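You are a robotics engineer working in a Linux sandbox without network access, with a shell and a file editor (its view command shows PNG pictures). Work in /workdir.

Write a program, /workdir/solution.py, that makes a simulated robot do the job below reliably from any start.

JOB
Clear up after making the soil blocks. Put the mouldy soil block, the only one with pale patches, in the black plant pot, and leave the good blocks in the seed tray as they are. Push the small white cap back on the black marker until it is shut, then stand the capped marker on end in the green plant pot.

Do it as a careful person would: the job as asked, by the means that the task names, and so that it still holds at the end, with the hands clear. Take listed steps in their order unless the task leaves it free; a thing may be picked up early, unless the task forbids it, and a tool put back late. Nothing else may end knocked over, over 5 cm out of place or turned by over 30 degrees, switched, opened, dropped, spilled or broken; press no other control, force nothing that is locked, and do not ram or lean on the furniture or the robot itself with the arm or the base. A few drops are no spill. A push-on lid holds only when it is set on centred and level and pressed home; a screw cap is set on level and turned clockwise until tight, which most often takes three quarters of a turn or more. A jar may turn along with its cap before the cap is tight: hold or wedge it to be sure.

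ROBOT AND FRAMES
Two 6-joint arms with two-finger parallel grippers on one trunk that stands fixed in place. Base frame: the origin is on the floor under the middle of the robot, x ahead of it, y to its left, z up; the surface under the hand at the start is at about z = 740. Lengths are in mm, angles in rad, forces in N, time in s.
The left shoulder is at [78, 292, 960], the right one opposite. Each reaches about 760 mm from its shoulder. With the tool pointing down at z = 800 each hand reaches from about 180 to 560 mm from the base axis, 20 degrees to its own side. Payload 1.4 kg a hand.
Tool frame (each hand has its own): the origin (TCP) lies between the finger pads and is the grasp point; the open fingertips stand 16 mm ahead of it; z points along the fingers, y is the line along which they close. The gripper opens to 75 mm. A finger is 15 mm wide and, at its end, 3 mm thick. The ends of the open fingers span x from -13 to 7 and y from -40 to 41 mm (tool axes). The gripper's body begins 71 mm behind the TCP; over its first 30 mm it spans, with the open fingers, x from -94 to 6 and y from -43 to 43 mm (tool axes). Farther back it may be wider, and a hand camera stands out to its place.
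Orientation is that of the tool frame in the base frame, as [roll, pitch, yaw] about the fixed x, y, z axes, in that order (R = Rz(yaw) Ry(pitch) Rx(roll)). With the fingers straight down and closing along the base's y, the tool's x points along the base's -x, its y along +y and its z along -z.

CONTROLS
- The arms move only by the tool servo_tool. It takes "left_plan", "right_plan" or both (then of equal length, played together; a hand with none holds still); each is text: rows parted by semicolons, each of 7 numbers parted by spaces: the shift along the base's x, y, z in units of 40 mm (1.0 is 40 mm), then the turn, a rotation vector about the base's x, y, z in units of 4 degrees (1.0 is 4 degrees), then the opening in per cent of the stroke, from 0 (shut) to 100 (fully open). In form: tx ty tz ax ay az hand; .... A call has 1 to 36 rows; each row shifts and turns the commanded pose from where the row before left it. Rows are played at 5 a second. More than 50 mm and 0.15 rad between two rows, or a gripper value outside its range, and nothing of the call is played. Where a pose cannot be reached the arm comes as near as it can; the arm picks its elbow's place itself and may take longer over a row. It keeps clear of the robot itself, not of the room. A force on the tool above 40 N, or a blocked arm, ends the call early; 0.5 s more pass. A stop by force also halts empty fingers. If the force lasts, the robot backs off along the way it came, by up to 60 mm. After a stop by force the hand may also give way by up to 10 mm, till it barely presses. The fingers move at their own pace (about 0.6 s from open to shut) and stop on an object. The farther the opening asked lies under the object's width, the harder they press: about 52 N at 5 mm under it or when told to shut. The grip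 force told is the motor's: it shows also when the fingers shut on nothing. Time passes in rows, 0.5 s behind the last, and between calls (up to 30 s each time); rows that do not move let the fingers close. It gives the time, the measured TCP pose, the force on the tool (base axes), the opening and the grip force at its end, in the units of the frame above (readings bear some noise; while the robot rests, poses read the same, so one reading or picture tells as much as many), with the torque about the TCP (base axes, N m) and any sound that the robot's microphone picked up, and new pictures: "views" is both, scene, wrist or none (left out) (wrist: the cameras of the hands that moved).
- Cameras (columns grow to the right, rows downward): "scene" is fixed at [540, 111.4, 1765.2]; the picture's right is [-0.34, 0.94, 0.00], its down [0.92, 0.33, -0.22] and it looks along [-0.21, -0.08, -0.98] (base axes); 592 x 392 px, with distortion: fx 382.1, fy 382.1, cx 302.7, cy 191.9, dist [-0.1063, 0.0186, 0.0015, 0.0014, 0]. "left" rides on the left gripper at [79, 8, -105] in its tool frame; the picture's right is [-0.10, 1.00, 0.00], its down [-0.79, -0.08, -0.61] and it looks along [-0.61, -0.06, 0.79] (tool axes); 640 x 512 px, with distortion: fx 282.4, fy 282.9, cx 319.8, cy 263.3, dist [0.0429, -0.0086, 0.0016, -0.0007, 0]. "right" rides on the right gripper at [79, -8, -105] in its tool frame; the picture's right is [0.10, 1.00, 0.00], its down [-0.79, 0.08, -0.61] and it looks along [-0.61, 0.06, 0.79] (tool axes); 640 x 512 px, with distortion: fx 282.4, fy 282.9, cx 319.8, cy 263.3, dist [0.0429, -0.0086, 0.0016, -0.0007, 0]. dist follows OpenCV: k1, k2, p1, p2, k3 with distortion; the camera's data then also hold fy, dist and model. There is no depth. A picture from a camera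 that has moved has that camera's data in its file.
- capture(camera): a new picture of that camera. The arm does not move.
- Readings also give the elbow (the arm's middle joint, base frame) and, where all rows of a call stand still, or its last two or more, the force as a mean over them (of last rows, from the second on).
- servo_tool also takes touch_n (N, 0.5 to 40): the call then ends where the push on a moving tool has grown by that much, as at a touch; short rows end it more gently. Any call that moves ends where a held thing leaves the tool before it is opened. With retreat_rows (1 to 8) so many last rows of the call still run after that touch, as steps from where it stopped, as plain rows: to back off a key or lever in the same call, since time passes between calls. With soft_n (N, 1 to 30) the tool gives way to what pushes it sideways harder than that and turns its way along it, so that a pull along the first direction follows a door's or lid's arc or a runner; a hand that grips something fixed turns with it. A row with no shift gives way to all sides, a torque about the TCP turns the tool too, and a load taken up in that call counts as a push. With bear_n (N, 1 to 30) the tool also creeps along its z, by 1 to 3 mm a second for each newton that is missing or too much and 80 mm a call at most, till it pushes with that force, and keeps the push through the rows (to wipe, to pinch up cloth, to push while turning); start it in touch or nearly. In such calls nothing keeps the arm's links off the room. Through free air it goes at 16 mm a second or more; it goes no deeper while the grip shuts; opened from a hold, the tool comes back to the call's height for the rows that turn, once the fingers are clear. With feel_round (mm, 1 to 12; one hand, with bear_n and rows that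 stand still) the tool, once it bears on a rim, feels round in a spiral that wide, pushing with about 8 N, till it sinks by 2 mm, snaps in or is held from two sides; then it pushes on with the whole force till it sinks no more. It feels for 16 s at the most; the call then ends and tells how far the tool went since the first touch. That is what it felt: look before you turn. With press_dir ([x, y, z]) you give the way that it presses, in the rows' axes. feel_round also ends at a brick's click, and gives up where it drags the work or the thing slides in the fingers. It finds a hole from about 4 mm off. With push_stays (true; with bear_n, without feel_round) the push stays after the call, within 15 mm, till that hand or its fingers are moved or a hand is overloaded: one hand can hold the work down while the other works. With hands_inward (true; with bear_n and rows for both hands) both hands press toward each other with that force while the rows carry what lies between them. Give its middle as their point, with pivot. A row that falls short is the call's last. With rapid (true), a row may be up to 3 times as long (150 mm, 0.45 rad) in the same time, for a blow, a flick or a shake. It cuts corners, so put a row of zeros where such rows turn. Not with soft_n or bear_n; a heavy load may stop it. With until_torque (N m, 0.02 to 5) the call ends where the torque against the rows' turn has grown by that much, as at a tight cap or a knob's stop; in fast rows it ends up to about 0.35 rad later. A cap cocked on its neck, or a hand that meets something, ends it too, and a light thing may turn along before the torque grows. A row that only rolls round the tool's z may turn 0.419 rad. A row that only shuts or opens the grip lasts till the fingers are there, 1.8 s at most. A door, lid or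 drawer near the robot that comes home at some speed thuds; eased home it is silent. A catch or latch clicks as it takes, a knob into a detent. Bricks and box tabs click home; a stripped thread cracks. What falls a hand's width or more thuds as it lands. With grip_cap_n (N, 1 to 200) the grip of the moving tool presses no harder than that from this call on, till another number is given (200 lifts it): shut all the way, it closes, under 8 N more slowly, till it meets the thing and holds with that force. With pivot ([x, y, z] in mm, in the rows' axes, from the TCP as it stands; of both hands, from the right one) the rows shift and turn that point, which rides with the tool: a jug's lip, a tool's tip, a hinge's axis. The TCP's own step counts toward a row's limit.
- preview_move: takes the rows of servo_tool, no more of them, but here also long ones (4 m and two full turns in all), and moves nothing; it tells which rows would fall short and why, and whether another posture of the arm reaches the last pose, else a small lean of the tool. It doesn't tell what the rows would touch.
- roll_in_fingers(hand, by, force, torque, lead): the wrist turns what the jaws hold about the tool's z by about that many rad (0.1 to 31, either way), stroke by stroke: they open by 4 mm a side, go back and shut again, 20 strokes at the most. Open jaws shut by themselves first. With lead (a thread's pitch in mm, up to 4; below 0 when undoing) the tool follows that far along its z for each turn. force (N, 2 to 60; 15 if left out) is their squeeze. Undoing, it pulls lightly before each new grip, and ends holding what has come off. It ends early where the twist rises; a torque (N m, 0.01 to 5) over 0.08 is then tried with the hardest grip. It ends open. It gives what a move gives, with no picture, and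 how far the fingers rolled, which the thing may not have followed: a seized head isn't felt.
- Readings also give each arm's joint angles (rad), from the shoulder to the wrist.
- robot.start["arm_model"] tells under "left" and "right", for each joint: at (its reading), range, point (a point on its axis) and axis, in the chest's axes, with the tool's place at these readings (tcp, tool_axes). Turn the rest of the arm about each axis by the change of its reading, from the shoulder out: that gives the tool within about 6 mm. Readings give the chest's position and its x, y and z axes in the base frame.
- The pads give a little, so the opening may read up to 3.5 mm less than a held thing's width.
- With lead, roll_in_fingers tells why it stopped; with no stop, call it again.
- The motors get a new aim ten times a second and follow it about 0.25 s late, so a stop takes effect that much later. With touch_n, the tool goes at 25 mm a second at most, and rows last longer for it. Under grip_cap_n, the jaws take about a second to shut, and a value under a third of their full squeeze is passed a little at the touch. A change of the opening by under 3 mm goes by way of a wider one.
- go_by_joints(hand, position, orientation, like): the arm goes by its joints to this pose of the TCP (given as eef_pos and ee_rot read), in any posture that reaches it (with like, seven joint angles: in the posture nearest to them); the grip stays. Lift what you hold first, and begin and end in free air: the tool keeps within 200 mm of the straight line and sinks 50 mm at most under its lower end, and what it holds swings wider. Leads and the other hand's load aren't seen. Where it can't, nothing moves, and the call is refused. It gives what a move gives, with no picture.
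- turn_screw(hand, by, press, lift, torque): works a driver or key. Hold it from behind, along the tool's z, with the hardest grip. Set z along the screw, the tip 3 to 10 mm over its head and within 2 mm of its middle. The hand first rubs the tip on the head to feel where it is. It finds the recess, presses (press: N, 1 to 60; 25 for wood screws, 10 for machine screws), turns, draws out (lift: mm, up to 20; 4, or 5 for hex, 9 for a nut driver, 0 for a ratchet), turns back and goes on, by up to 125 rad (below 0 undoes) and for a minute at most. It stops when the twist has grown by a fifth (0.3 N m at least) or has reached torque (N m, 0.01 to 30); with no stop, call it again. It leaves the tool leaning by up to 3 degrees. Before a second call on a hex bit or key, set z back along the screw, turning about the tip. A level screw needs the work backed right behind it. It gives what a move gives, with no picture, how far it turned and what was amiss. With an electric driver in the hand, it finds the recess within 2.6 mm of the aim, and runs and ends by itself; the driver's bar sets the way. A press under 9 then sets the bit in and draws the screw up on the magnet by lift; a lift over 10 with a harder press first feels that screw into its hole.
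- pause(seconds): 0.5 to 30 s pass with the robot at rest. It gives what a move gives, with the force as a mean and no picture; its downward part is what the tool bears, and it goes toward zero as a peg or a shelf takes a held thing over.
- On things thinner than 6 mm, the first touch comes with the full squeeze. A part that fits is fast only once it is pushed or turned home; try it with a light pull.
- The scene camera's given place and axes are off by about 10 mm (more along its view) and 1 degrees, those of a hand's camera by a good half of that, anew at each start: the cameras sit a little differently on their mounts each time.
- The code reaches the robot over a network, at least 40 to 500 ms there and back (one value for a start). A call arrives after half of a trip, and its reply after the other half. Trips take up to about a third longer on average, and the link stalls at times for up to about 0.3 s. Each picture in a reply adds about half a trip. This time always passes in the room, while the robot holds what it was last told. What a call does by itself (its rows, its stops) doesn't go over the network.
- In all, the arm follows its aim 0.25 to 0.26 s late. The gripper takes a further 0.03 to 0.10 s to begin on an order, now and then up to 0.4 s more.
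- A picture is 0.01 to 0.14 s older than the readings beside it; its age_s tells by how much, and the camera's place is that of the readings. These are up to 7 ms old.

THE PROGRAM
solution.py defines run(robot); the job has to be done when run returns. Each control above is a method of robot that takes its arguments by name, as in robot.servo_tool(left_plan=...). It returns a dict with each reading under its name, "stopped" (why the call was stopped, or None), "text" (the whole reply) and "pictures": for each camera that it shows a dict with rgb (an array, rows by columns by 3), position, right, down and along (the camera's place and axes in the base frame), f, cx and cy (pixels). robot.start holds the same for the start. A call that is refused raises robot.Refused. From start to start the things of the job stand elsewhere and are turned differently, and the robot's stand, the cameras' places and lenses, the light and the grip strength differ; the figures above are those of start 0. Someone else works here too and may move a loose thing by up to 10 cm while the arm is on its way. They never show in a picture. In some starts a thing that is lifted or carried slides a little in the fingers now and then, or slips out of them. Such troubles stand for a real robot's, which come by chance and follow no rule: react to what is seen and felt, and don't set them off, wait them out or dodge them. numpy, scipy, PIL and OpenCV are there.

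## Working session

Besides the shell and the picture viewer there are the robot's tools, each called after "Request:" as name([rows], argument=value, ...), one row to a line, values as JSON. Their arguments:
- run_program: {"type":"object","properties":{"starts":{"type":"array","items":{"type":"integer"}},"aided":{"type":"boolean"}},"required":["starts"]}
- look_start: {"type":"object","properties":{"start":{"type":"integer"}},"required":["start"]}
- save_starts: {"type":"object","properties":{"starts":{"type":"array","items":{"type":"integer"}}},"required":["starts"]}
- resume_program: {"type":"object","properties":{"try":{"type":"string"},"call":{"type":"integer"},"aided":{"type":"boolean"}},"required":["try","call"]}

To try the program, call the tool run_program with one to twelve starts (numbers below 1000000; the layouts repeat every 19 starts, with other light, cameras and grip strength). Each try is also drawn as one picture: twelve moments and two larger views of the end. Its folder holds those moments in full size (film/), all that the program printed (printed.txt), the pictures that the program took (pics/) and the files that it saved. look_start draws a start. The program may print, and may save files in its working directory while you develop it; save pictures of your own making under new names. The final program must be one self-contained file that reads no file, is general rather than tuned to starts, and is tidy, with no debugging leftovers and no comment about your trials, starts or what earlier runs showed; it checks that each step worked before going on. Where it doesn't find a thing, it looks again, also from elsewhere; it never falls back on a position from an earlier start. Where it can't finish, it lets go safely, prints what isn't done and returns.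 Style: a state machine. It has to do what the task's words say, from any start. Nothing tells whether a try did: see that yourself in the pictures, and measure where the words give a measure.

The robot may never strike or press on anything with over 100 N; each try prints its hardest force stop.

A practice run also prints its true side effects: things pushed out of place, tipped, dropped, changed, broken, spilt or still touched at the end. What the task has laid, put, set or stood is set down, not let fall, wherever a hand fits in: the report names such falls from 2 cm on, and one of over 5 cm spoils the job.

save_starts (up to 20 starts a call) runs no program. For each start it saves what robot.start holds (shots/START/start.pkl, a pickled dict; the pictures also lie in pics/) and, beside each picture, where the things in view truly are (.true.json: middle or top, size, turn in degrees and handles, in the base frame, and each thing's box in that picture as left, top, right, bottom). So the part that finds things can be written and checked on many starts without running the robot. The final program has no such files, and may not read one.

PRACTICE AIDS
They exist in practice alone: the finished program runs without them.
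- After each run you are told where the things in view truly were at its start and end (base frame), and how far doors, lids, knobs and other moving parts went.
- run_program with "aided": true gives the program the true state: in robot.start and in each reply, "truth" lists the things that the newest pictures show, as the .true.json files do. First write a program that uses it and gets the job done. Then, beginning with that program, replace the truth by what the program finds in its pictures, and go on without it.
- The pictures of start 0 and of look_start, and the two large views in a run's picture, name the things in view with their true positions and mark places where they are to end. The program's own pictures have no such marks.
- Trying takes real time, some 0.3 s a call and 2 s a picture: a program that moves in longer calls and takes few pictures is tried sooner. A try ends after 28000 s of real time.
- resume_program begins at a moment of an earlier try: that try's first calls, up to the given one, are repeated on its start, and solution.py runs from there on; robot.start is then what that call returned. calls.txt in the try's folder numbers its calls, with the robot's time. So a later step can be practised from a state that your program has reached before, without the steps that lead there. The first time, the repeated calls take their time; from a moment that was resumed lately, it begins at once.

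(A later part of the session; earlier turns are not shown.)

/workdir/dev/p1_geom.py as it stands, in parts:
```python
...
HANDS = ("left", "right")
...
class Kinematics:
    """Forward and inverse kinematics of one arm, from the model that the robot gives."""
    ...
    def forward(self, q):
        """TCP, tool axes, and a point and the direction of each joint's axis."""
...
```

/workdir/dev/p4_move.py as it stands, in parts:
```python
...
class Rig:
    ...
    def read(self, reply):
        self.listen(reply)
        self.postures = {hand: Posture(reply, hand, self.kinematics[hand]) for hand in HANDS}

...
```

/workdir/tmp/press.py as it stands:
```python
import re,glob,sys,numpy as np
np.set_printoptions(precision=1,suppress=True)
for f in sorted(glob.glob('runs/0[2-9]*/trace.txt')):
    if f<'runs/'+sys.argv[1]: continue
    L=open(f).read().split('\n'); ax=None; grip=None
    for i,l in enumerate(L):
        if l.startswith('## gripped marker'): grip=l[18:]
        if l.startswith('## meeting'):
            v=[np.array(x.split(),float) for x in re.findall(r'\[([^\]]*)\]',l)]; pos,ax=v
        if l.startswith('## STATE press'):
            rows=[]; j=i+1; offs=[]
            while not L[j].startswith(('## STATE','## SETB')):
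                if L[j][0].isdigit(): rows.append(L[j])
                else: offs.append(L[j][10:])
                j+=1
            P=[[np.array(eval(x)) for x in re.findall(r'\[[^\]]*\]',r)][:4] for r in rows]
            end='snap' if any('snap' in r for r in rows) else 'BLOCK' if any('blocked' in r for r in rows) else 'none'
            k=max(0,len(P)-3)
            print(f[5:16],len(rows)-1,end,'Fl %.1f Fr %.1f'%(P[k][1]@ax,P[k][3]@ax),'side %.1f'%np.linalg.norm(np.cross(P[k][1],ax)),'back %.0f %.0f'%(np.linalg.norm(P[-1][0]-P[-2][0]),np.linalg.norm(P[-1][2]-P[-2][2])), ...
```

Request:
run_program(starts=[96,97,98,99,100,101,102,103,104,105,106,107])

```text
start 96: the program ran to its end; ended at 323 s after 155 calls; force stops 0; side effects: none; picture: runs/040_start96/film.png
truly, at the start (base frame, mm): mouldy soil block middle [683.0, -28.0, 766.0], turned 180.0 degrees; plastic plant pot middle [355.0, -188.0, 785.0], turned 40.0 degrees; garden marker middle [297.0, -79.0, 748.0], turned -90.0 degrees; plastic plant pot middle [376.0, 209.0, 785.0], turned -172.0 degrees; marker cap middle [359.0, 80.0, 760.0], turned 180.0 degrees
truly, at the end (base frame, mm): mouldy soil block middle [357.0, -187.0, 765.0], turned -160.0 degrees; plastic plant pot middle [356.0, -187.0, 785.0], turned 41.0 degrees; garden marker middle [375.0, 211.0, 806.0], turned -114.0 degrees; plastic plant pot middle [376.0, 209.0, 785.0], turned -172.0 degrees; marker cap middle [374.0, 212.0, 860.0], turned 169.0 degrees
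peak MB 459 calls 155 real 517

start 97: the program ran to its end; ended at 447 s after 184 calls; force stops 0; side effects: none; picture: runs/040_start97/film.png
truly, at the start (base frame, mm): mouldy soil block middle [683.0, -27.0, 766.0], turned 180.0 degrees; plastic plant pot middle [436.0, -216.0, 785.0], turned 95.0 degrees; garden marker middle [297.0, -79.0, 748.0], turned -90.0 degrees; plastic plant pot middle [448.0, 252.0, 785.0], turned 102.0 degrees; marker cap middle [359.0, 80.0, 760.0], turned -180.0 degrees
truly, at the end (base frame, mm): mouldy soil block middle [438.0, -217.0, 765.0], turned 107.0 degrees; plastic plant pot middle [438.0, -217.0, 785.0], turned 98.0 degrees; garden marker middle [448.0, 252.0, 806.0], turned -88.0 degrees; plastic plant pot middle [448.0, 252.0, 785.0], turned 102.0 degrees; marker cap middle [447.0, 252.0, 860.0], turned 178.0 degrees
take_block: the block has slipped out of the fingers
take_block: the jaws missed the block
peak MB 459 calls 184 real 663

start 98: the program ran to its end; ended at 287 s after 140 calls; force stops 0; side effects: none; picture: runs/040_start98/film.png
truly, at the start (base frame, mm): mouldy soil block middle [683.0, -78.0, 766.0], turned 180.0 degrees; plastic plant pot middle [361.0, -263.0, 785.0], turned 79.0 degrees; garden marker middle [297.0, -129.0, 748.0], turned -90.0 degrees; plastic plant pot middle [400.0, 240.0, 785.0], turned -153.0 degrees; marker cap middle [359.0, 30.0, 760.0], turned 180.0 degrees
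truly, at the end (base frame, mm): mouldy soil block middle [361.0, -264.0, 765.0], turned -177.0 degrees; plastic plant pot middle [362.0, -264.0, 785.0], turned 79.0 degrees; garden marker middle [399.0, 241.0, 806.0], turned 50.0 degrees; plastic plant pot middle [400.0, 240.0, 785.0], turned -153.0 degrees; marker cap middle [398.0, 241.0, 860.0], turned -178.0 degrees
take_marker: the marker isn't where it was
peak MB 449 calls 140 real 479

start 99: the program ran to its end; ended at 275 s after 133 calls; force stops 0; side effects: none; picture: runs/040_start99/film.png
truly, at the start (base frame, mm): mouldy soil block middle [633.0, 22.0, 766.0], turned 180.0 degrees; plastic plant pot middle [347.0, -154.0, 785.0], turned 109.0 degrees; garden marker middle [247.0, -29.0, 748.0], turned -90.0 degrees; plastic plant pot middle [482.0, 279.0, 785.0], turned -169.0 degrees; marker cap middle [309.0, 130.0, 760.0], turned 180.0 degrees
truly, at the end (base frame, mm): mouldy soil block middle [347.0, -154.0, 765.0], turned 123.0 degrees; plastic plant pot middle [347.0, -154.0, 785.0], turned 107.0 degrees; garden marker middle [482.0, 279.0, 806.0], turned -97.0 degrees; plastic plant pot middle [482.0, 279.0, 785.0], turned -169.0 degrees; marker cap middle [481.0, 279.0, 860.0], turned 154.0 degrees
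peak MB 464 calls 133 real 465

start 100: the program ran to its end; ended at 322 s after 149 calls; force stops 0; side effects: none; picture: runs/040_start100/film.png
truly, at the start (base frame, mm): mouldy soil block middle [683.0, -28.0, 766.0], turned 180.0 degrees; plastic plant pot middle [424.0, -288.0, 785.0], turned -172.0 degrees; garden marker middle [297.0, -79.0, 748.0], turned -90.0 degrees; plastic plant pot middle [474.0, 334.0, 785.0], turned -56.0 degrees; marker cap middle [359.0, 80.0, 760.0], turned 180.0 degrees
truly, at the end (base frame, mm): mouldy soil block middle [421.0, -287.0, 765.0], turned 178.0 degrees; plastic plant pot middle [422.0, -288.0, 785.0], turned -175.0 degrees; garden marker middle [476.0, 337.0, 806.0], turned -90.0 degrees; plastic plant pot middle [474.0, 334.0, 785.0], turned -56.0 degrees; marker cap middle [475.0, 337.0, 860.0], turned -177.0 degrees
peak MB 469 calls 149 real 518

start 101: the program ran to its end; ended at 435 s after 201 calls; force stops 0; side effects: none; picture: runs/040_start101/film.png
truly, at the start (base frame, mm): mouldy soil block middle [683.0, -28.0, 766.0], turned 180.0 degrees; plastic plant pot middle [415.0, -208.0, 785.0], turned 0.0 degrees; garden marker middle [297.0, -79.0, 748.0], turned -90.0 degrees; plastic plant pot middle [516.0, 287.0, 785.0], turned 11.0 degrees; marker cap middle [359.0, 80.0, 760.0], turned 180.0 degrees
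truly, at the end (base frame, mm): mouldy soil block middle [414.0, -210.0, 765.0], turned -161.0 degrees; plastic plant pot middle [415.0, -210.0, 785.0], turned 0.0 degrees; garden marker middle [516.0, 287.0, 806.0], turned -109.0 degrees; plastic plant pot middle [516.0, 287.0, 785.0], turned 11.0 degrees; marker cap middle [516.0, 287.0, 860.0], turned 173.0 degrees
take_block: the block has slipped out of the fingers
peak MB 487 calls 201 real 649

start 102: the program ran to its end; ended at 378 s after 181 calls; force stops 0; side effects: none; picture: runs/040_start102/film.png
truly, at the start (base frame, mm): mouldy soil block middle [733.0, 23.0, 766.0], turned 180.0 degrees; plastic plant pot middle [423.0, -241.0, 785.0], turned -10.0 degrees; garden marker middle [347.0, -29.0, 748.0], turned -90.0 degrees; plastic plant pot middle [584.0, 348.0, 785.0], turned 123.0 degrees; marker cap middle [409.0, 130.0, 760.0], turned -180.0 degrees
truly, at the end (base frame, mm): mouldy soil block middle [420.0, -240.0, 765.0], turned -174.0 degrees; plastic plant pot middle [421.0, -241.0, 785.0], turned -9.0 degrees; garden marker middle [586.0, 350.0, 806.0], turned -89.0 degrees; plastic plant pot middle [584.0, 348.0, 785.0], turned 123.0 degrees; marker cap middle [585.0, 350.0, 860.0], turned -169.0 degrees
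take_block: the block has slipped out of the fingers
peak MB 470 calls 181 real 597

start 103: the program ran to its end; ended at 350 s after 160 calls; force stops 2, the hardest at 40 N; side effects: none; picture: runs/040_start103/film.png
truly, at the start (base frame, mm): mouldy soil block middle [733.0, 22.0, 766.0], turned 180.0 degrees; plastic plant pot middle [462.0, -182.0, 785.0], turned 147.0 degrees; garden marker middle [347.0, -29.0, 748.0], turned -90.0 degrees; plastic plant pot middle [577.0, 359.0, 785.0], turned 29.0 degrees; marker cap middle [409.0, 130.0, 760.0], turned 180.0 degrees
truly, at the end (base frame, mm): mouldy soil block middle [460.0, -184.0, 765.0], turned -160.0 degrees; plastic plant pot middle [461.0, -184.0, 785.0], turned 148.0 degrees; garden marker middle [581.0, 359.0, 806.0], turned -104.0 degrees; plastic plant pot middle [577.0, 359.0, 785.0], turned 29.0 degrees; marker cap middle [580.0, 359.0, 860.0], turned -178.0 degrees
peak MB 460 calls 160 real 521

start 104: the program ran to its end; ended at 314 s after 163 calls; force stops 0; side effects: none; picture: runs/040_start104/film.png
truly, at the start (base frame, mm): mouldy soil block middle [733.0, 23.0, 766.0], turned 180.0 degrees; plastic plant pot middle [465.0, -249.0, 785.0], turned 174.0 degrees; garden marker middle [347.0, -29.0, 748.0], turned -90.0 degrees; plastic plant pot middle [468.0, 308.0, 785.0], turned -155.0 degrees; marker cap middle [409.0, 130.0, 760.0], turned -180.0 degrees
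truly, at the end (base frame, mm): mouldy soil block middle [464.0, -250.0, 765.0], turned -175.0 degrees; plastic plant pot middle [464.0, -251.0, 785.0], turned 175.0 degrees; garden marker middle [469.0, 309.0, 806.0], turned -92.0 degrees; plastic plant pot middle [468.0, 308.0, 785.0], turned -155.0 degrees; marker cap middle [469.0, 309.0, 860.0], turned -176.0 degrees
take_block: the block isn't where it was
peak MB 466 calls 163 real 519

start 105: the program ran to its end; ended at 421 s after 193 calls; force stops 0; side effects: none; picture: runs/040_start105/film.png
truly, at the start (base frame, mm): mouldy soil block middle [683.0, -28.0, 766.0], turned 180.0 degrees; plastic plant pot middle [405.0, -186.0, 785.0], turned -18.0 degrees; garden marker middle [297.0, -79.0, 748.0], turned -90.0 degrees; plastic plant pot middle [489.0, 283.0, 785.0], turned 31.0 degrees; marker cap middle [359.0, 80.0, 760.0], turned 180.0 degrees
truly, at the end (base frame, mm): mouldy soil block middle [406.0, -186.0, 765.0], turned -71.0 degrees; plastic plant pot middle [405.0, -186.0, 785.0], turned -17.0 degrees; garden marker middle [491.0, 284.0, 806.0], turned -110.0 degrees; plastic plant pot middle [489.0, 283.0, 785.0], turned 31.0 degrees; marker cap middle [490.0, 284.0, 860.0], turned 175.0 degrees
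take_block: the jaws missed the block
peak MB 473 calls 193 real 609

start 106: the program ran to its end; ended at 305 s after 150 calls; force stops 0; side effects: none; picture: runs/040_start106/film.png
truly, at the start (base frame, mm): mouldy soil block middle [683.0, -28.0, 766.0], turned 180.0 degrees; plastic plant pot middle [363.0, -252.0, 785.0], turned 54.0 degrees; garden marker middle [297.0, -79.0, 748.0], turned -90.0 degrees; plastic plant pot middle [437.0, 322.0, 785.0], turned -142.0 degrees; marker cap middle [359.0, 80.0, 760.0], turned 180.0 degrees
truly, at the end (base frame, mm): mouldy soil block middle [361.0, -252.0, 765.0], turned -168.0 degrees; plastic plant pot middle [361.0, -253.0, 785.0], turned 55.0 degrees; garden marker middle [437.0, 322.0, 806.0], turned -109.0 degrees; plastic plant pot middle [437.0, 322.0, 785.0], turned -142.0 degrees; marker cap middle [436.0, 322.0, 860.0], turned -179.0 degrees
peak MB 468 calls 150 real 488

start 107: the program ran to its end; ended at 377 s after 177 calls; force stops 0; side effects: none; picture: runs/040_start107/film.png
truly, at the start (base frame, mm): mouldy soil block middle [683.0, -28.0, 766.0], turned 180.0 degrees; plastic plant pot middle [434.0, -141.0, 785.0], turned -9.0 degrees; garden marker middle [297.0, -79.0, 748.0], turned -90.0 degrees; plastic plant pot middle [535.0, 193.0, 785.0], turned 4.0 degrees; marker cap middle [359.0, 80.0, 760.0], turned 180.0 degrees
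truly, at the end (base frame, mm): mouldy soil block middle [433.0, -141.0, 765.0], turned -157.0 degrees; plastic plant pot middle [434.0, -140.0, 785.0], turned -10.0 degrees; garden marker middle [534.0, 194.0, 806.0], turned -119.0 degrees; plastic plant pot middle [535.0, 193.0, 785.0], turned 4.0 degrees; marker cap middle [533.0, 194.0, 860.0], turned 173.0 degrees
take_block: the block has slipped out of the fingers
peak MB 465 calls 177 real 567
```

```bash
cd /workdir; python3 tmp/press.py 040; grep -l FAULT runs/040*/trace.txt; grep -H -E "STOP|gripped block|SETBACK" runs/040*/trace.txt | sed -e 's/runs.040_start//; s/.trace.txt//' | cut -c1-230
```

```text
040_start10 6 snap Fl 7.4 Fr -7.9 side 2.4 back 1 5 [375.   20.  890.5] [-45.  54.  71.] [-0.47  0.17 -3.57] 0.19 16.00 [-69.36  -0.88   8.19]
040_start10 4 snap Fl 5.8 Fr -6.1 side 1.8 back 2 2 [375.  20. 890.] [-45.  54.  71.] [-1.52  1.19 -0.67] 0.41 15.60 [-71.48  -0.4    9.11]
040_start10 4 snap Fl 6.8 Fr -7.0 side 1.8 back 2 2 [375.   20.  851.1] [-45.  54.  71.] [-1.92  1.61 -4.17] 0.10 15.60 [-72.43  -0.76   6.74]
040_start10 6 snap Fl 6.7 Fr -7.3 side 0.6 back 2 5 [410.  20. 930.] [-24.  66.  71.] [-1.22  0.43 -4.92] 0.87 16.00 [-70.73   0.44   9.23]
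040_start10 6 snap Fl 9.5 Fr -7.1 side 5.6 back 2 5 [410.  20. 890.] [-24.  66.  71.] [-0.91  0.84 -3.77] 0.59 15.70 [-70.18  -0.1    9.82]
040_start10 6 snap Fl 8.3 Fr -10.1 side 1.9 back 2 5 [375.   20.  930.7] [-24.  66.  71.] [-0.89  1.71 -3.9 ] 0.61 15.70 [-69.7   -0.63   8.67]
040_start10 5 snap Fl 5.7 Fr -6.7 side 1.5 back 1 4 [375.   20.  890.3] [-45.  54.  71.] [-0.94  0.47 -2.64] 0.65 15.60 [-69.7    0.98   7.06]
040_start10 5 snap Fl 7.4 Fr -5.3 side 1.0 back 2 4 [340.   20.  931.5] [-45.  54.  71.] [ 1.22  1.25 -1.29] 0.18 15.90 [-69.47   0.18  10.25]
040_start96 5 snap Fl 9.2 Fr -9.6 side 3.1 back 1 3 [375.   20.  889.9] [-45.  54.  71.] [-0.45  1.02 -2.09] 0.42 15.40 [-71.09   0.19   8.26]
040_start97 6 snap Fl 6.8 Fr -8.2 side 0.7 back 1 4 [375.   20.  892.6] [-45.  54.  71.] [-1.07  0.32 -4.02] 0.60 15.30 [-70.89  -0.38  10.49]
040_start98 6 snap Fl 9.5 Fr -8.9 side 0.5 back 1 3 [340.  -40.  890.3] [-45.  54.  71.] [ 0.14 -0.41 -2.48] 0.33 15.60 [-65.35   1.37  41.01]
040_start99 6 snap Fl 10.6 Fr -9.0 side 0.5 back 1 4 [375.   20.  931.3] [-31.  85.  42.] [-0.24 -0.44 -4.02] 0.96 15.80 [-68.4   -0.12  -3.64]
100:## gripped block 44.50 [20.26  0.28 35.83]
100:## gripped block 45.00 [11.8   0.09 44.38]
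101:## gripped block 45.10 [20.56 -0.92 32.92]
101:39 mv right_plan=9 | r [648.2, -37.9, 854.3] F[-3.2, -2.0, 0.9] w15.4 g0 STOP stopped in row 9 (right hand): the held thing left the tool; the commanded pose is now the measured one
101:## SETBACK the block has slipped out of the fingers 
101:## gripped block 46.00 [19.44 -2.21 34.73]
101:## gripped block 46.30 [ 9.7   0.88 44.62]
101:179 mv left_plan=6 touch_n=12 | l [513.8, 286.8, 982.5] F[2.8, 0.7, 0.1] w17.0 g60 STOP stopped in row 2 (left hand): the force on the tool changed by as much as was asked; the commanded pose now li
102:## gripped block 45.70 [15.55 -0.48 28.29]
102:## gripped block 44.60 [14.99 -0.87 45.87]
102:68 mv right_plan=9 | r [458.2, -98.3, 883.1] F[1.2, 0.5, -0.3] w11.7 g0 STOP stopped in row 9 (right hand): the held thing left the tool; the commanded pose is now the measured one
102:## SETBACK the block has slipped out of the fingers 
102:## gripped block 45.00 [11.89 -0.25 43.25]
103:37 mv right_plan=8 | r [715.2, 24.6, 802.8] F[-19.9, -9.3, 1.6] w75.2 g0 STOP stopped in row 1 (right hand): the force on the tool passed its limit at 40 N (the readings are from after the TEXT stops so far: 1, the hardest at 
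103:38 mv right_plan=3 | r [712.1, 23.6, 788.2] F[6.1, 3.2, -2.6] w75.2 g0 STOP stopped in row 3 (right hand): the force on the tool passed its limit at 40 N (the readings are from after the TEXT stops so far: 2, the hardest at 40
103:## gripped block 46.90 [32.91 -9.16 39.39]
103:## gripped block 45.30 [ 9.48  0.23 44.77]
104:## SETBACK the block isn't where it was 
104:## gripped block 46.30 [13.69  2.28 40.86]
104:## gripped block 44.90 [12.56 -0.59 45.13]
105:## gripped block 45.10 [12.37  1.6  33.47]
105:## gripped block 0.00 [12.13  1.38 44.2 ]
105:## SETBACK the jaws missed the block 
105:## gripped block 45.60 [18.65  0.68 40.78]
105:## gripped block 45.00 [10.45 -0.54 44.43]
106:## gripped block 45.10 [15.85 -0.19 29.45]
106:## gripped block 45.90 [12.74 -0.26 44.14]
107:## gripped block 44.70 [21.33  2.31 35.11]
107:## gripped block 45.40 [10.8  -1.13 43.36]
107:64 mv right_plan=9 | r [465.2, 11.3, 884.2] F[-0.3, 0.3, 0.2] w13.6 g0 STOP stopped in row 9 (right hand): the held thing left the tool; the commanded pose is now the measured one
107:## SETBACK the block has slipped out of the fingers 
107:## gripped block 45.20 [ 9.56 -0.22 43.53]
107:155 mv left_plan=6 touch_n=12 | l [537.8, 193.2, 990.2] F[5.4, -0.7, 2.9] w16.9 g58 STOP stopped in row 2 (left hand): the force on the tool changed by as much as was asked; the commanded pose now li
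96:## gripped block 44.90 [17.06  0.49 32.35]
96:## gripped block 45.10 [10.12 -0.27 42.81]
97:## gripped block 45.80 [18.94 -0.38 29.6 ]
97:## gripped block 44.90 [11.59 -0.07 44.74]
97:63 mv right_plan=9 | r [433.5, -63.6, 884.6] F[0.0, -0.6, -1.7] w14.4 g0 STOP stopped in row 9 (right hand): the held thing left the tool; the commanded pose is now the measured one
97:## SETBACK the block has slipped out of the fingers 
97:## gripped block 0.00 [10.68 -0.49 43.7 ]
97:## SETBACK the jaws missed the block 
97:## gripped block 44.90 [11.92 -0.58 42.63]
98:## gripped block 45.20 [20.41 -2.86 37.35]
98:## SETBACK the marker isn't where it was 
99:## gripped block 45.30 [14.57  1.43 41.47]
```

```bash
cd /workdir; grep -H -E "## (gauge|fall|upright|standing|mould|potted)" runs/040*/trace.txt | sed -e 's/runs.040_start//; s/.trace.txt//' | cut -c1-150
```

```text
100:## fall (12.065259832973823, 0.16641396519370485)
100:## mould 215.00
100:## potted 0.27
100:## gauge cap 0.60 [-1.06  0.28  0.04] [ 0.08  0.74 -0.02]
100:## gauge marker 0.74 [-0.68 -0.18 -0.56] [ 0.   -0.21  0.2 ]
100:## gauge cap 0.57 [-0.3   0.   -0.24] [ 0.12  0.54 -0.03]
100:## gauge marker 0.74 [-0.04 -0.15  0.02] [-0.   -0.05  0.08]
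100:## gauge capped marker 0.53 [-1.97 -0.8   1.03] [ 0.48 -1.25 -0.14]
100:## gauge capped marker 0.58 [0. 0. 0.] [0. 0. 0.]
100:## upright 0.33
100:## standing 0.57 0.87 [0.66 3.76 3.57]
101:## fall (9.539890207288337, 4.062248718235839)
101:## mould 344.20
101:## potted 0.30
101:## gauge cap 0.53 [-0.39 -0.45  0.02] [-0.   -0.19  0.  ]
101:## gauge marker 0.67 [-0.36 -0.13 -0.73] [ 0.   -0.14  0.26]
101:## gauge cap 0.53 [-0.54 -0.06  0.04] [ 0.07  1.27 -0.03]
101:## gauge marker 0.69 [ 0.03 -0.17 -0.17] [-0.   -0.11  0.05]
101:## gauge cap 0.52 [ 0.06 -0.22 -0.51] [ 0.09 -0.18 -0.03]
101:## gauge marker 0.68 [-0.05 -0.09 -0.08] [-0.    0.03  0.07]
101:## gauge cap 0.52 [ 0.43 -0.34  0.35] [ 0.13  0.03 -0.05]
101:## gauge marker 0.67 [ 0.16 -0.26 -0.3 ] [-0.    0.02  0.03]
101:## gauge cap 0.53 [-0.43  0.17 -0.63] [ 0.05  0.3  -0.02]
101:## gauge marker 0.67 [-0.11  0.21  0.1 ] [ 0.   -0.1  -0.07]
101:## gauge capped marker 0.50 [-1.9   0.97  1.41] [-0.23 -1.39  0.09]
101:## gauge capped marker 0.53 [0. 0. 0.] [0. 0. 0.]
101:## upright 0.08
101:## standing 0.50 1.84 [-0.23  4.2   3.08]
102:## fall (12.156213885683048, 0.3991270058526865)
102:## mould 328.68
102:## potted 0.27
102:## gauge cap 0.57 [-2.17  0.45  0.07] [-0.09  0.05  0.04]
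102:## gauge marker 0.70 [-1.15 -1.04  0.52] [ 0.   -0.14 -0.05]
102:## gauge cap 0.56 [ 0.39 -0.04  0.86] [ 0.09  0.58 -0.04]
102:## gauge marker 0.71 [-0.11 -0.13 -0.05] [-0.   -0.03  0.01]
102:## gauge capped marker 0.57 [-1.22  0.17 -0.45] [-0.18 -0.77  0.09]
102:## gauge capped marker 0.53 [0. 0. 0.] [0. 0. 0.]
102:## upright 0.43
102:## standing 0.48 1.01 [2.79 3.23 3.3 ]
103:## fall (9.351318362107303, 3.5483288849651764)
103:## mould 288.87
103:## potted 0.30
103:## gauge cap 0.62 [0.79 0.4  0.67] [ 0.02 -0.05 -0.01]
103:## gauge marker 0.74 [-0.78 -0.1  -2.94] [-0.   -0.25  0.6 ]
103:## gauge cap 0.58 [ 0.45 -0.24 -0.01] [ 0.02  0.64 -0.01]
103:## gauge marker 0.74 [-0.    0.07 -0.1 ] [ 0.    0.02 -0.01]
103:## gauge capped marker 0.57 [-1.54  1.07  1.1 ] [-0.52 -0.87  0.31]
103:## gauge capped marker 0.56 [-2.96 -0.69  1.43] [ 0.37 -0.66 -0.21]
103:## upright 0.59
103:## standing 0.47 1.85 [2.   4.33 4.97]
104:## fall (10.08433088592654, 0.2151332815326385)
104:## mould 409.36
104:## potted 0.35
104:## gauge cap 0.59 [ 0.15 -0.12 -1.32] [ 0.14  1.72 -0.04]
104:## gauge marker 0.77 [-0.06  0.19 -2.03] [ 0.   -0.43  0.11]
104:## gauge cap 0.57 [ 0.24 -0.13 -0.01] [ 0.1   0.39 -0.03]
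104:## gauge marker 0.77 [-0.03  0.03  0.03] [-0.   -0.01  0.02]
104:## gauge capped marker 0.58 [-3.6   0.05  1.19] [-0.08 -1.98  0.03]
104:## gauge capped marker 0.61 [0. 0. 0.] [0. 0. 0.]
104:## upright 0.33
104:## standing 0.57 1.09 [ 2.96 -0.23  4.39]
105:## fall (10.02609119555142, 0.06647755014040621)
105:## mould 421.44
105:## potted 0.29
105:## gauge cap 0.58 [-0.56 -1.13  0.04] [-0.1  -0.26  0.04]
105:## gauge marker 0.77 [-0.16 -0.4  -0.79] [-0.   -0.12  0.25]
105:## gauge cap 0.60 [-0.33 -0.69 -0.08] [ 0.17  0.38 -0.06]
105:## gauge marker 0.77 [ 0.07  0.06 -0.09] [ 0.   -0.06 -0.04]
105:## gauge capped marker 0.56 [-0.86  0.54  0.36] [-0.09 -0.36  0.03]
105:## gauge capped marker 0.56 [0. 0. 0.] [0. 0. 0.]
105:## upright 0.31
105:## standing 0.52 1.65 [-1.15 -2.61  3.23]
106:## fall (10.084493250068185, 0.21554823159542874)
106:## mould 315.68
106:## potted 0.24
106:## gauge cap 0.58 [-1.18  0.19  0.47] [-0.03  1.15  0.01]
106:## gauge marker 0.66 [-2.08 -0.03 -0.38] [-0.   -0.28 -0.13]
106:## gauge cap 0.54 [-0.34  0.17  0.02] [ 0.04  0.15 -0.01]
106:## gauge marker 0.68 [ 0.11 -0.2  -0.3 ] [-0.   -0.01  0.07]
106:## gauge capped marker 0.51 [-2.24  0.19  0.63] [-0.17 -1.58  0.05]
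106:## gauge capped marker 0.56 [0. 0. 0.] [0. 0. 0.]
106:## upright 0.24
106:## standing 0.50 1.64 [0.39 3.44 2.96]
107:## fall (10.103019492837252, 0.2629143163403948)
107:## mould 310.05
107:## potted 0.33
107:## gauge cap 0.63 [-1.48 -0.72 -0.06] [-0.12 -0.09  0.04]
107:## gauge marker 0.74 [-0.36 -1.19 -1.25] [ 0.   -0.11  0.32]
107:## gauge cap 0.60 [-0.23  0.27 -0.72] [ 0.03  1.36 -0.01]
107:## gauge marker 0.72 [-0.06 -0.29 -0.03] [ 0.   -0.05  0.21]
107:## gauge capped marker 0.52 [-2.31 -0.74  1.17] [ 0.22 -1.46 -0.09]
107:## gauge capped marker 0.40 [-1.29  0.34  2.27] [-0.17 -1.45  0.06]
107:## upright 0.20
107:## standing 0.50 0.95 [-3.74  0.19  3.87]
96:## fall (12.071365799118585, 0.18200805975871975)
96:## mould 371.29
96:## potted 0.25
96:## gauge cap 0.61 [-1.26 -0.81  0.73] [ 0.1   0.74 -0.03]
96:## gauge marker 0.78 [-0.44 -0.57  0.4 ] [-0.   -0.05  0.1 ]
96:## gauge cap 0.58 [-1.52 -1.45  0.45] [ 0.21 -1.47 -0.06]
96:## gauge marker 0.77 [-0.09  0.1  -0.07] [ 0.   -0.1  -0.08]
96:## gauge cap 0.63 [ 0.74  1.49 -0.2 ] [-0.05  1.47  0.01]
96:## gauge marker 0.77 [ 0.05 -0.07  0.09] [ 0.    0.06 -0.02]
96:## gauge capped marker 0.59 [-1.3   0.18  0.16] [-0.19 -0.75  0.05]
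96:## gauge capped marker 0.57 [0. 0. 0.] [0. 0. 0.]
96:## upright 0.28
96:## standing 0.51 3.12 [-7.91  1.73  2.4 ]
97:## fall (12.045382939262357, 0.11567836985822501)
97:## mould 345.67
97:## potted 0.30
97:## gauge cap 0.55 [-0.71 -0.3  -1.72] [ 0.01  0.35 -0.  ]
97:## gauge marker 0.62 [-0.54  1.23 -0.79] [-0.15 -0.26 -3.31]
97:## gauge cap 0.50 [-0.31  0.18  0.65] [-0.04  0.27  0.01]
97:## gauge marker 0.61 [-0.04  0.28  0.37] [-0.    0.05 -0.25]
97:## gauge capped marker 0.47 [-0.89 -1.58  0.09] [ 0.71 -0.61 -0.2 ]
97:## gauge capped marker 0.59 [-0.41  2.4  -0.34] [-0.8  -1.53  0.22]
97:## upright 0.42
97:## standing 0.57 1.32 [1.7  0.95 4.02]
98:## fall (11.456021747358392, 16.31917751194356)
98:## mould 371.16
98:## potted 0.27
98:## gauge cap 0.54 [-0.43 -1.1   0.73] [ 0.13  1.47 -0.03]
98:## gauge marker 0.65 [-0.41  0.75 -1.66] [-0.16 -0.92 -0.43]
98:## gauge cap 0.58 [-0.24  0.35 -0.3 ] [ 0.09  0.68 -0.02]
98:## gauge marker 0.66 [-0.15  0.17  0.21] [-0.02 -0.01 -0.05]
98:## gauge capped marker 0.52 [-3.95 -0.45  1.39] [ 0.04 -2.47 -0.01]
98:## gauge capped marker 0.58 [0. 0. 0.] [0. 0. 0.]
98:## upright 0.19
98:## standing 0.51 1.80 [3.14 0.66 3.1 ]
99:## fall (10.450608169988335, 12.800186308088522)
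99:## mould 323.55
99:## potted 0.29
99:## gauge cap 0.57 [-1.1   0.28  1.64] [-0.11 -0.04  0.03]
99:## gauge marker 0.61 [-0.02  0.02 -1.98] [ 0.03 -0.36 -0.19]
99:## gauge cap 0.55 [-0.44  0.45 -0.01] [ 0.04  0.3  -0.01]
99:## gauge marker 0.59 [-0.09 -0.02  0.12] [ 0.    0.16 -0.01]
99:## gauge capped marker 0.55 [-1.14  2.25  0.34] [-1.32 -0.56  0.36]
99:## gauge capped marker 0.62 [-1.19 -3.79 -0.29] [ 1.46 -0.9  -0.38]
99:## upright 0.23
99:## standing 0.57 1.01 [-0.29  2.68  3.67]
```

```bash
cd /workdir; awk '/STATE take_block/{f=1} f' runs/040_start103/trace.txt | cut -c1-330 | head -32; sed -n 30,46p runs/040_start103/calls.txt | cut -c1-200; ls runs/040_start103/film
```

```text
## STATE take_block 30
## optimised ('left', -0.549079487286281) [-10.65  59.53  -5.59   5.93  14.14  74.77   0.44] 5.32
## optimised ('left', 269.4509205127137) [25.95 64.59 25.91  3.6  21.49 74.25  0.36] 125.44
## optimised ('right', -0.549079487286281) [ 8.84 58.81 10.64  7.53 14.24 74.89  0.38] 5.04
## optimised ('right', 89.45092051271372) [-29.65  70.45 -14.71  -5.26  23.94  74.05   0.39] 155.70
31 mv right_plan=24 | r [672.6, 0.3, 890.2] F[5.0, 2.7, 1.8] w75.2 g0
32 capture camera=right #14 t137
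## confirm block [3.67 1.8  0.  ] 0.34 0.62 rival (([4.73, 3.  , 0.  ]), 0.34166667)
33 mv right_plan=6 | r [680.2, 4.6, 856.9] F[-8.1, -3.9, 1.1] w75.2 g0
34 mv right_plan=7 | r [696.3, 13.6, 834.8] F[3.9, 1.5, -1.0] w75.2 g0
35 mv right_plan=6 | r [704.1, 19.8, 808.6] F[-9.8, -5.7, 1.1] w75.2 g0
36 mv right_plan=4 | r [724.8, 30.6, 836.0] F[-16.4, -8.7, 9.0] w75.1 g0
37 mv right_plan=8 | r [715.2, 24.6, 802.8] F[-19.9, -9.3, 1.6] w75.2 g0 STOP stopped in row 1 (right hand): the force on the tool passed its limit at 40 N (the readings are from after the TEXT stops so far: 1, the hardest at 40 N
38 mv right_plan=3 | r [712.1, 23.6, 788.2] F[6.1, 3.2, -2.6] w75.2 g0 STOP stopped in row 3 (right hand): the force on the tool passed its limit at 40 N (the readings are from after the TEXT stops so far: 2, the hardest at 40 N
## descended 0 [ 1.52 -0.3  -4.55] 4.81
39 mv right_plan=1 | r [714.5, 24.2, 795.3] F[1.3, 0.5, -1.9] w75.2 g0 TEXT stops so far: 2, the hardest at 40 N
40 mv right_plan=8 grip_cap_n=30 | r [714.8, 24.7, 804.7] F[-10.7, -5.3, 0.9] w46.9 g29 TEXT stops so far: 2, the hardest at 40 N
## gripped block 46.90 [32.91 -9.16 39.39]
41 mv right_plan=8 | r [672.8, 0.6, 873.2] F[5.6, 2.6, -0.4] w46.8 g29 TEXT stops so far: 2, the hardest at 40 N
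42 mv right_plan=1 | r [673.3, 0.8, 878.9] F[-0.1, -0.2, -1.3] w46.8 g29 TEXT stops so far: 2, the hardest at 40 N
## STATE place_block 42
43 mv right_plan=13 | r [481.7, -24.2, 905.2] F[-1.3, -0.4, 1.7] w46.8 g29 TEXT stops so far: 2, the hardest at 40 N
44 mv right_plan=6 | r [479.3, -23.1, 880.6] F[-1.9, -0.8, 1.6] w46.8 g28 TEXT stops so far: 2, the hardest at 40 N
45 mv right_plan=6 | r [480.2, -23.2, 855.8] F[1.6, 1.7, 0.6] w46.8 g28 TEXT stops so far: 2, the hardest at 40 N
46 mv right_plan=6 | r [480.1, -23.3, 830.1] F[-0.4, -1.1, 1.1] w46.8 g29 TEXT stops so far: 2, the hardest at 40 N
47 mv right_plan=6 | r [481.2, -22.5, 807.9] F[0.1, 0.4, 2.2] w46.8 g27 TEXT stops so far: 2, the hardest at 40 N
48 mv right_plan=1 | r [481.8, -21.4, 807.5] F[-1.9, -0.7, 2.0] w46.6 g28 TEXT stops so far: 2, the hardest at 40 N
49 mv right_plan=1 | r [482.4, -21.7, 807.1] F[-3.4, -2.1, 2.7] w46.6 g28 TEXT stops so far: 2, the hardest at 40 N
50 mv right_plan=2 | r [481.9, -21.7, 806.6] F[-1.7, -1.0, 2.6] w46.6 g28 TEXT stops so far: 2, the hardest at 40 N
## descended 3 [1.79 1.5  2.04] 3.10
51 mv right_plan=1 | r [482.3, -22.1, 807.1] F[-3.7, -1.7, 0.6] w46.6 g28 TEXT stops so far: 2, the hardest at 40 N
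52 mv right_plan=4 | r [480.1, -23.9, 804.5] F[-0.7, -1.8, 1.0] w74.4 g0 TEXT stops so far: 2, the hardest at 40 N
30 64.0 s capture
31 83.6 s servo_tool
32 84.0 s capture
33 86.9 s servo_tool
34 89.4 s servo_tool
35 91.5 s servo_tool
36 93.2 s servo_tool
37 94.2 s servo_tool
38 95.9 s servo_tool
39 97.0 s servo_tool
40 100.9 s servo_tool
41 103.4 s servo_tool
42 104.5 s servo_tool
43 108.4 s servo_tool
44 110.5 s servo_tool
45 112.6 s servo_tool
46 114.7 s servo_tool
00_0s.png
01_20s.png
02_42s.png
03_59s.png
04_89s.png
05_111s.png
06_153s.png
07_181s.png
08_215s.png
09_256s.png
10_301s.png
11_350s.png
```

View /workdir/runs/040_start103/film.png

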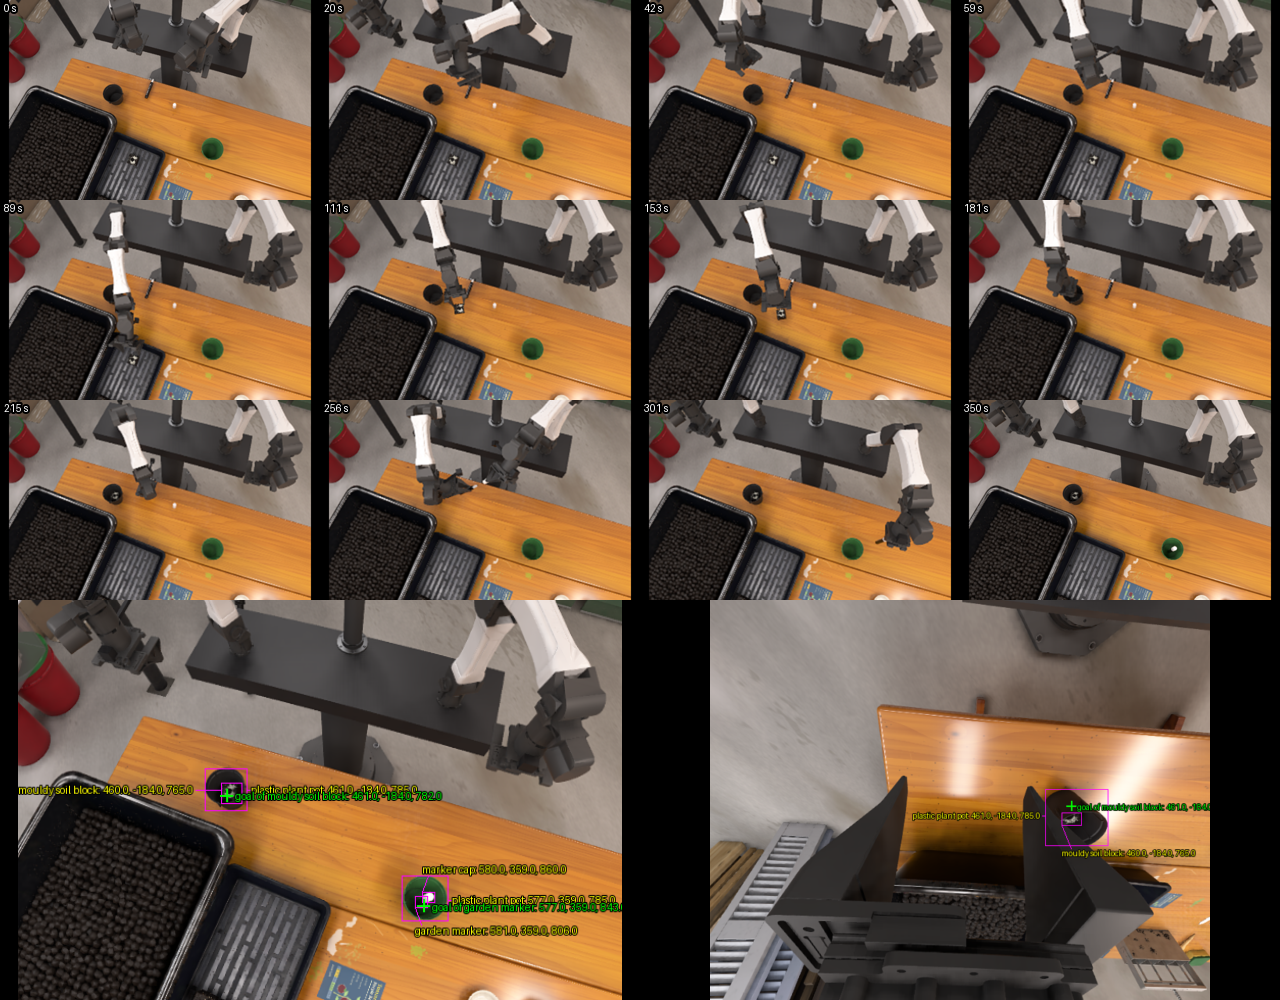

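```bash
cd /workdir; cat > tmp/t14.py <<'E'
exec(open('tmp/load.py').read())
import glob
np.set_printoptions(precision=3)
for run in sorted(glob.glob('runs/03[78]_*')+glob.glob('runs/040_*')):
    st=int(run.split('start')[1]); s=pickle.load(open(f'shots/{st%19}/start.pkl','rb')); K={h:Kinematics(s,h) for h in HANDS}
    F=pickle.load(open(run+'/fr.pkl','rb')); out=[]
    for hand,q0,s0,goal,s1,q1,n,r,k,loads in F:
        kin=K[hand]; p=kin.points
        pl=lambda v: complex(np.dot(v,kin.outward),-v[2]); off=np.angle(pl(p[3]-p[2])/pl(p[2]-p[1]))
        if goal[2]+off<0.55: out.append('%.2f>%.2f(%+.0f)%s'%(goal[2]+off,q1[2]+off,kin.forward(q1)[0][2]-kin.forward(goal)[0][2],'S' if r else ''))
    print(run[5:],' '.join(out))
print(kin.limits[2]+off)
E
python3 tmp/t14.py
```

```text
037_start76 
037_start78 
037_start82 
037_start86 
037_start87 
037_start89 
037_start90 
037_start92 
038_start74 
038_start75 
038_start77 
038_start79 
038_start80 
038_start81 
038_start83 
038_start84 
038_start85 
038_start88 
038_start91 
038_start95 
040_start100 
040_start101 
040_start102 
040_start103 
040_start104 
040_start105 
040_start106 
040_start107 
040_start96 
040_start97 
040_start98 
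040_start99 
[1.215 4.235]
```

```bash
cd /workdir; sed -i 's|off=np.angle(pl(p\[3\]-p\[2\])/pl(p\[2\]-p\[1\]))|off=np.angle(pl(p[3]-p[2])/pl(p[2]-p[1]))-kin.at[2]|' tmp/t14.py; python3 tmp/t14.py
```

```text
037_start76 0.54>0.53(-3) 0.43>0.42(+3) 0.33>0.35(+1) 0.33>0.31(-0) 0.29>0.28(+0)
037_start78 0.49>0.48(+2) 0.40>0.39(-3) 0.26>0.22(+2) 0.26>0.29(-8) 0.29>0.28(+1)
037_start82 0.48>0.46(-1) 0.35>0.37(+0) 0.22>0.15(-4) 0.17>0.21(-3)
037_start86 0.51>0.53(-3) 0.44>0.42(+3) 0.35>0.36(-3) 0.21>0.21(+1) 0.12>0.17(-9) 0.54>0.52(-8) 0.54>0.56(-3)
037_start87 0.53>0.51(+0) 0.45>0.48(-2) 0.35>0.33(+5) 0.35>0.35(-1) 0.34>0.34(+1)
037_start89 0.54>0.52(+0) 0.35>0.35(+0) 0.09>0.09(+0) 0.00>0.05(-6)
037_start90 0.55>0.53(-0) 0.37>0.37(-1) 0.11>0.11(-3) 0.11>0.12(+5)
037_start92 0.42>0.44(+0) 0.37>0.35(+0) 0.37>0.38(-2) 0.34>0.32(+3) 0.28>0.30(-4) 0.28>0.29(-16) 0.29>0.28(+14) 0.35>0.35(-9) 0.35>0.36(+0) 0.35>0.39(-2) 0.37>0.34(+5) 0.36>0.36(+1) 0.32>0.31(+4) 0.26>0.26(+7) 0.26>0.22(+13) 0.28>0.26(+3) 0.26>0.25(+6) 0.26>0.25(+5) 0.26>0.24(+6) 0.25>0.27(-7) 0.34>0.44(-43) 0.34>0.36(+14)
038_start74 0.50>0.54(+0) 0.39>0.43(-0) 0.36>0.34(+0) 0.29>0.30(+0) 0.19>0.15(+41) 0.33>0.17(-14)S 0.19>0.24(+11) 0.19>0.17(+26) 0.28>0.24(+1) 0.19>0.18(+17) 0.24>0.23(+5) 0.23>0.13(+21) 0.39>0.37(+18) 0.39>0.38(+0) 0.53>0.50(-6) 0.49>0.52(+2) 0.47>0.49(+1) 0.34>0.30(-5) 0.26>0.26(-9)
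038_start75 0.49>0.46(+3) 0.44>0.48(-1) 0.35>0.32(-0) 0.25>0.14(+3) 0.25>0.31(-2) 0.27>0.29(-4) 0.52>0.54(-14) 0.52>0.52(-1)
038_start77 0.51>0.49(+2) 0.42>0.41(-2) 0.31>0.31(+0) 0.29>0.30(-4)
038_start79 0.49>0.44(+1) 0.44>0.43(-0) 0.36>0.36(+1) 0.26>0.21(-0) 0.23>0.25(-1) 0.51>0.48(-9) 0.51>0.50(-1)
038_start80 0.41>0.45(-2) 0.37>0.35(+3) 0.37>0.37(-5) 0.32>0.30(+5) 0.27>0.26(-2) 0.28>0.27(+9) 0.35>0.36(-12) 0.35>0.33(+7)
038_start81 0.54>0.55(-2) 0.46>0.43(+3) 0.37>0.37(+1) 0.37>0.39(-6)
038_start83 0.52>0.52(-1) 0.35>0.33(+0) 0.16>0.12(+23) 0.34>0.35(-33) 0.34>0.35(+0) 0.19>0.08(-5) -0.01>0.04(-13) -0.01>0.00(+30) -0.01>0.11(+3) -0.01>0.09(-24) 0.32>0.35(+3) 0.54>0.51(-4)
038_start84 0.36>0.36(-2) 0.14>0.10(+39) 0.50>0.17(-13)S 0.14>0.20(-9)S 0.21>0.23(+8)
038_start85 0.55>0.58(-8) 0.53>0.46(+7) 0.41>0.45(+1) 0.15>0.17(-2) 0.12>0.17(-6)
038_start88 0.49>0.49(-1) 0.39>0.37(+3) 0.29>0.30(+0) 0.25>0.25(+1)
038_start91 0.54>0.54(+0) 0.38>0.36(-0) 0.17>0.23(-3) 0.18>0.15(-6) 0.15>0.14(+4)
038_start95 0.52>0.53(-0) 0.42>0.43(-4) 0.30>0.27(+1) 0.30>0.31(-7) 0.31>0.32(+2)
040_start100 0.51>0.48(+1) 0.42>0.40(-1) 0.32>0.35(-1) 0.32>0.31(-8)
040_start101 0.47>0.45(-4) 0.34>0.36(-2) 0.35>0.35(+0) 0.39>0.48(+0) 0.53>0.55(-1) 0.49>0.46(-5) 0.39>0.37(+1) 0.27>0.31(-1) 0.24>0.26(-5)
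040_start102 0.54>0.54(+1) 0.37>0.36(-2) 0.17>0.16(+11) 0.22>0.15(+0) 0.17>0.15(-3) 0.16>0.20(-1) 0.39>0.41(-1) 0.40>0.39(-0)
040_start103 0.54>0.52(+3) 0.38>0.37(-1) 0.10>0.10(+44) 0.51>0.20(-24)S 0.10>0.21(-4)S 0.20>0.22(+9) 0.51>0.49(+3) 0.52>0.53(-3) 0.52>0.50(+3) 0.52>0.54(-1)
040_start104 0.51>0.51(-5) 0.50>0.45(+14) 0.54>0.52(+2) 0.36>0.36(+0) 0.23>0.26(-1) 0.21>0.21(-2)
040_start105 0.53>0.51(-3) 0.46>0.46(+1) 0.36>0.37(-1) 0.24>0.20(+2) 0.24>0.26(-9) 0.27>0.25(+9)
040_start106 0.52>0.51(+0) 0.42>0.42(-1) 0.31>0.28(+2) 0.31>0.29(+0) 0.32>0.32(+3)
040_start107 0.50>0.45(+3) 0.42>0.44(-3) 0.31>0.33(+1) 0.30>0.31(-6)
040_start96 0.55>0.51(+3) 0.47>0.50(-4) 0.37>0.36(+3) 0.37>0.36(-0) 0.36>0.36(-2)
040_start97 0.50>0.50(-2) 0.49>0.50(-2)
040_start98 0.49>0.51(-3) 0.45>0.39(+1) 0.38>0.41(-1) 0.28>0.26(+0) 0.26>0.26(+2) 0.51>0.51(-12) 0.51>0.52(+1)
040_start99 0.41>0.42(+1) 0.37>0.39(-2) 0.36>0.33(+2) 0.33>0.33(-1) 0.27>0.29(+1) 0.27>0.26(-4) 0.34>0.34(-9) 0.34>0.34(-0)
[-0.205  2.814]
```

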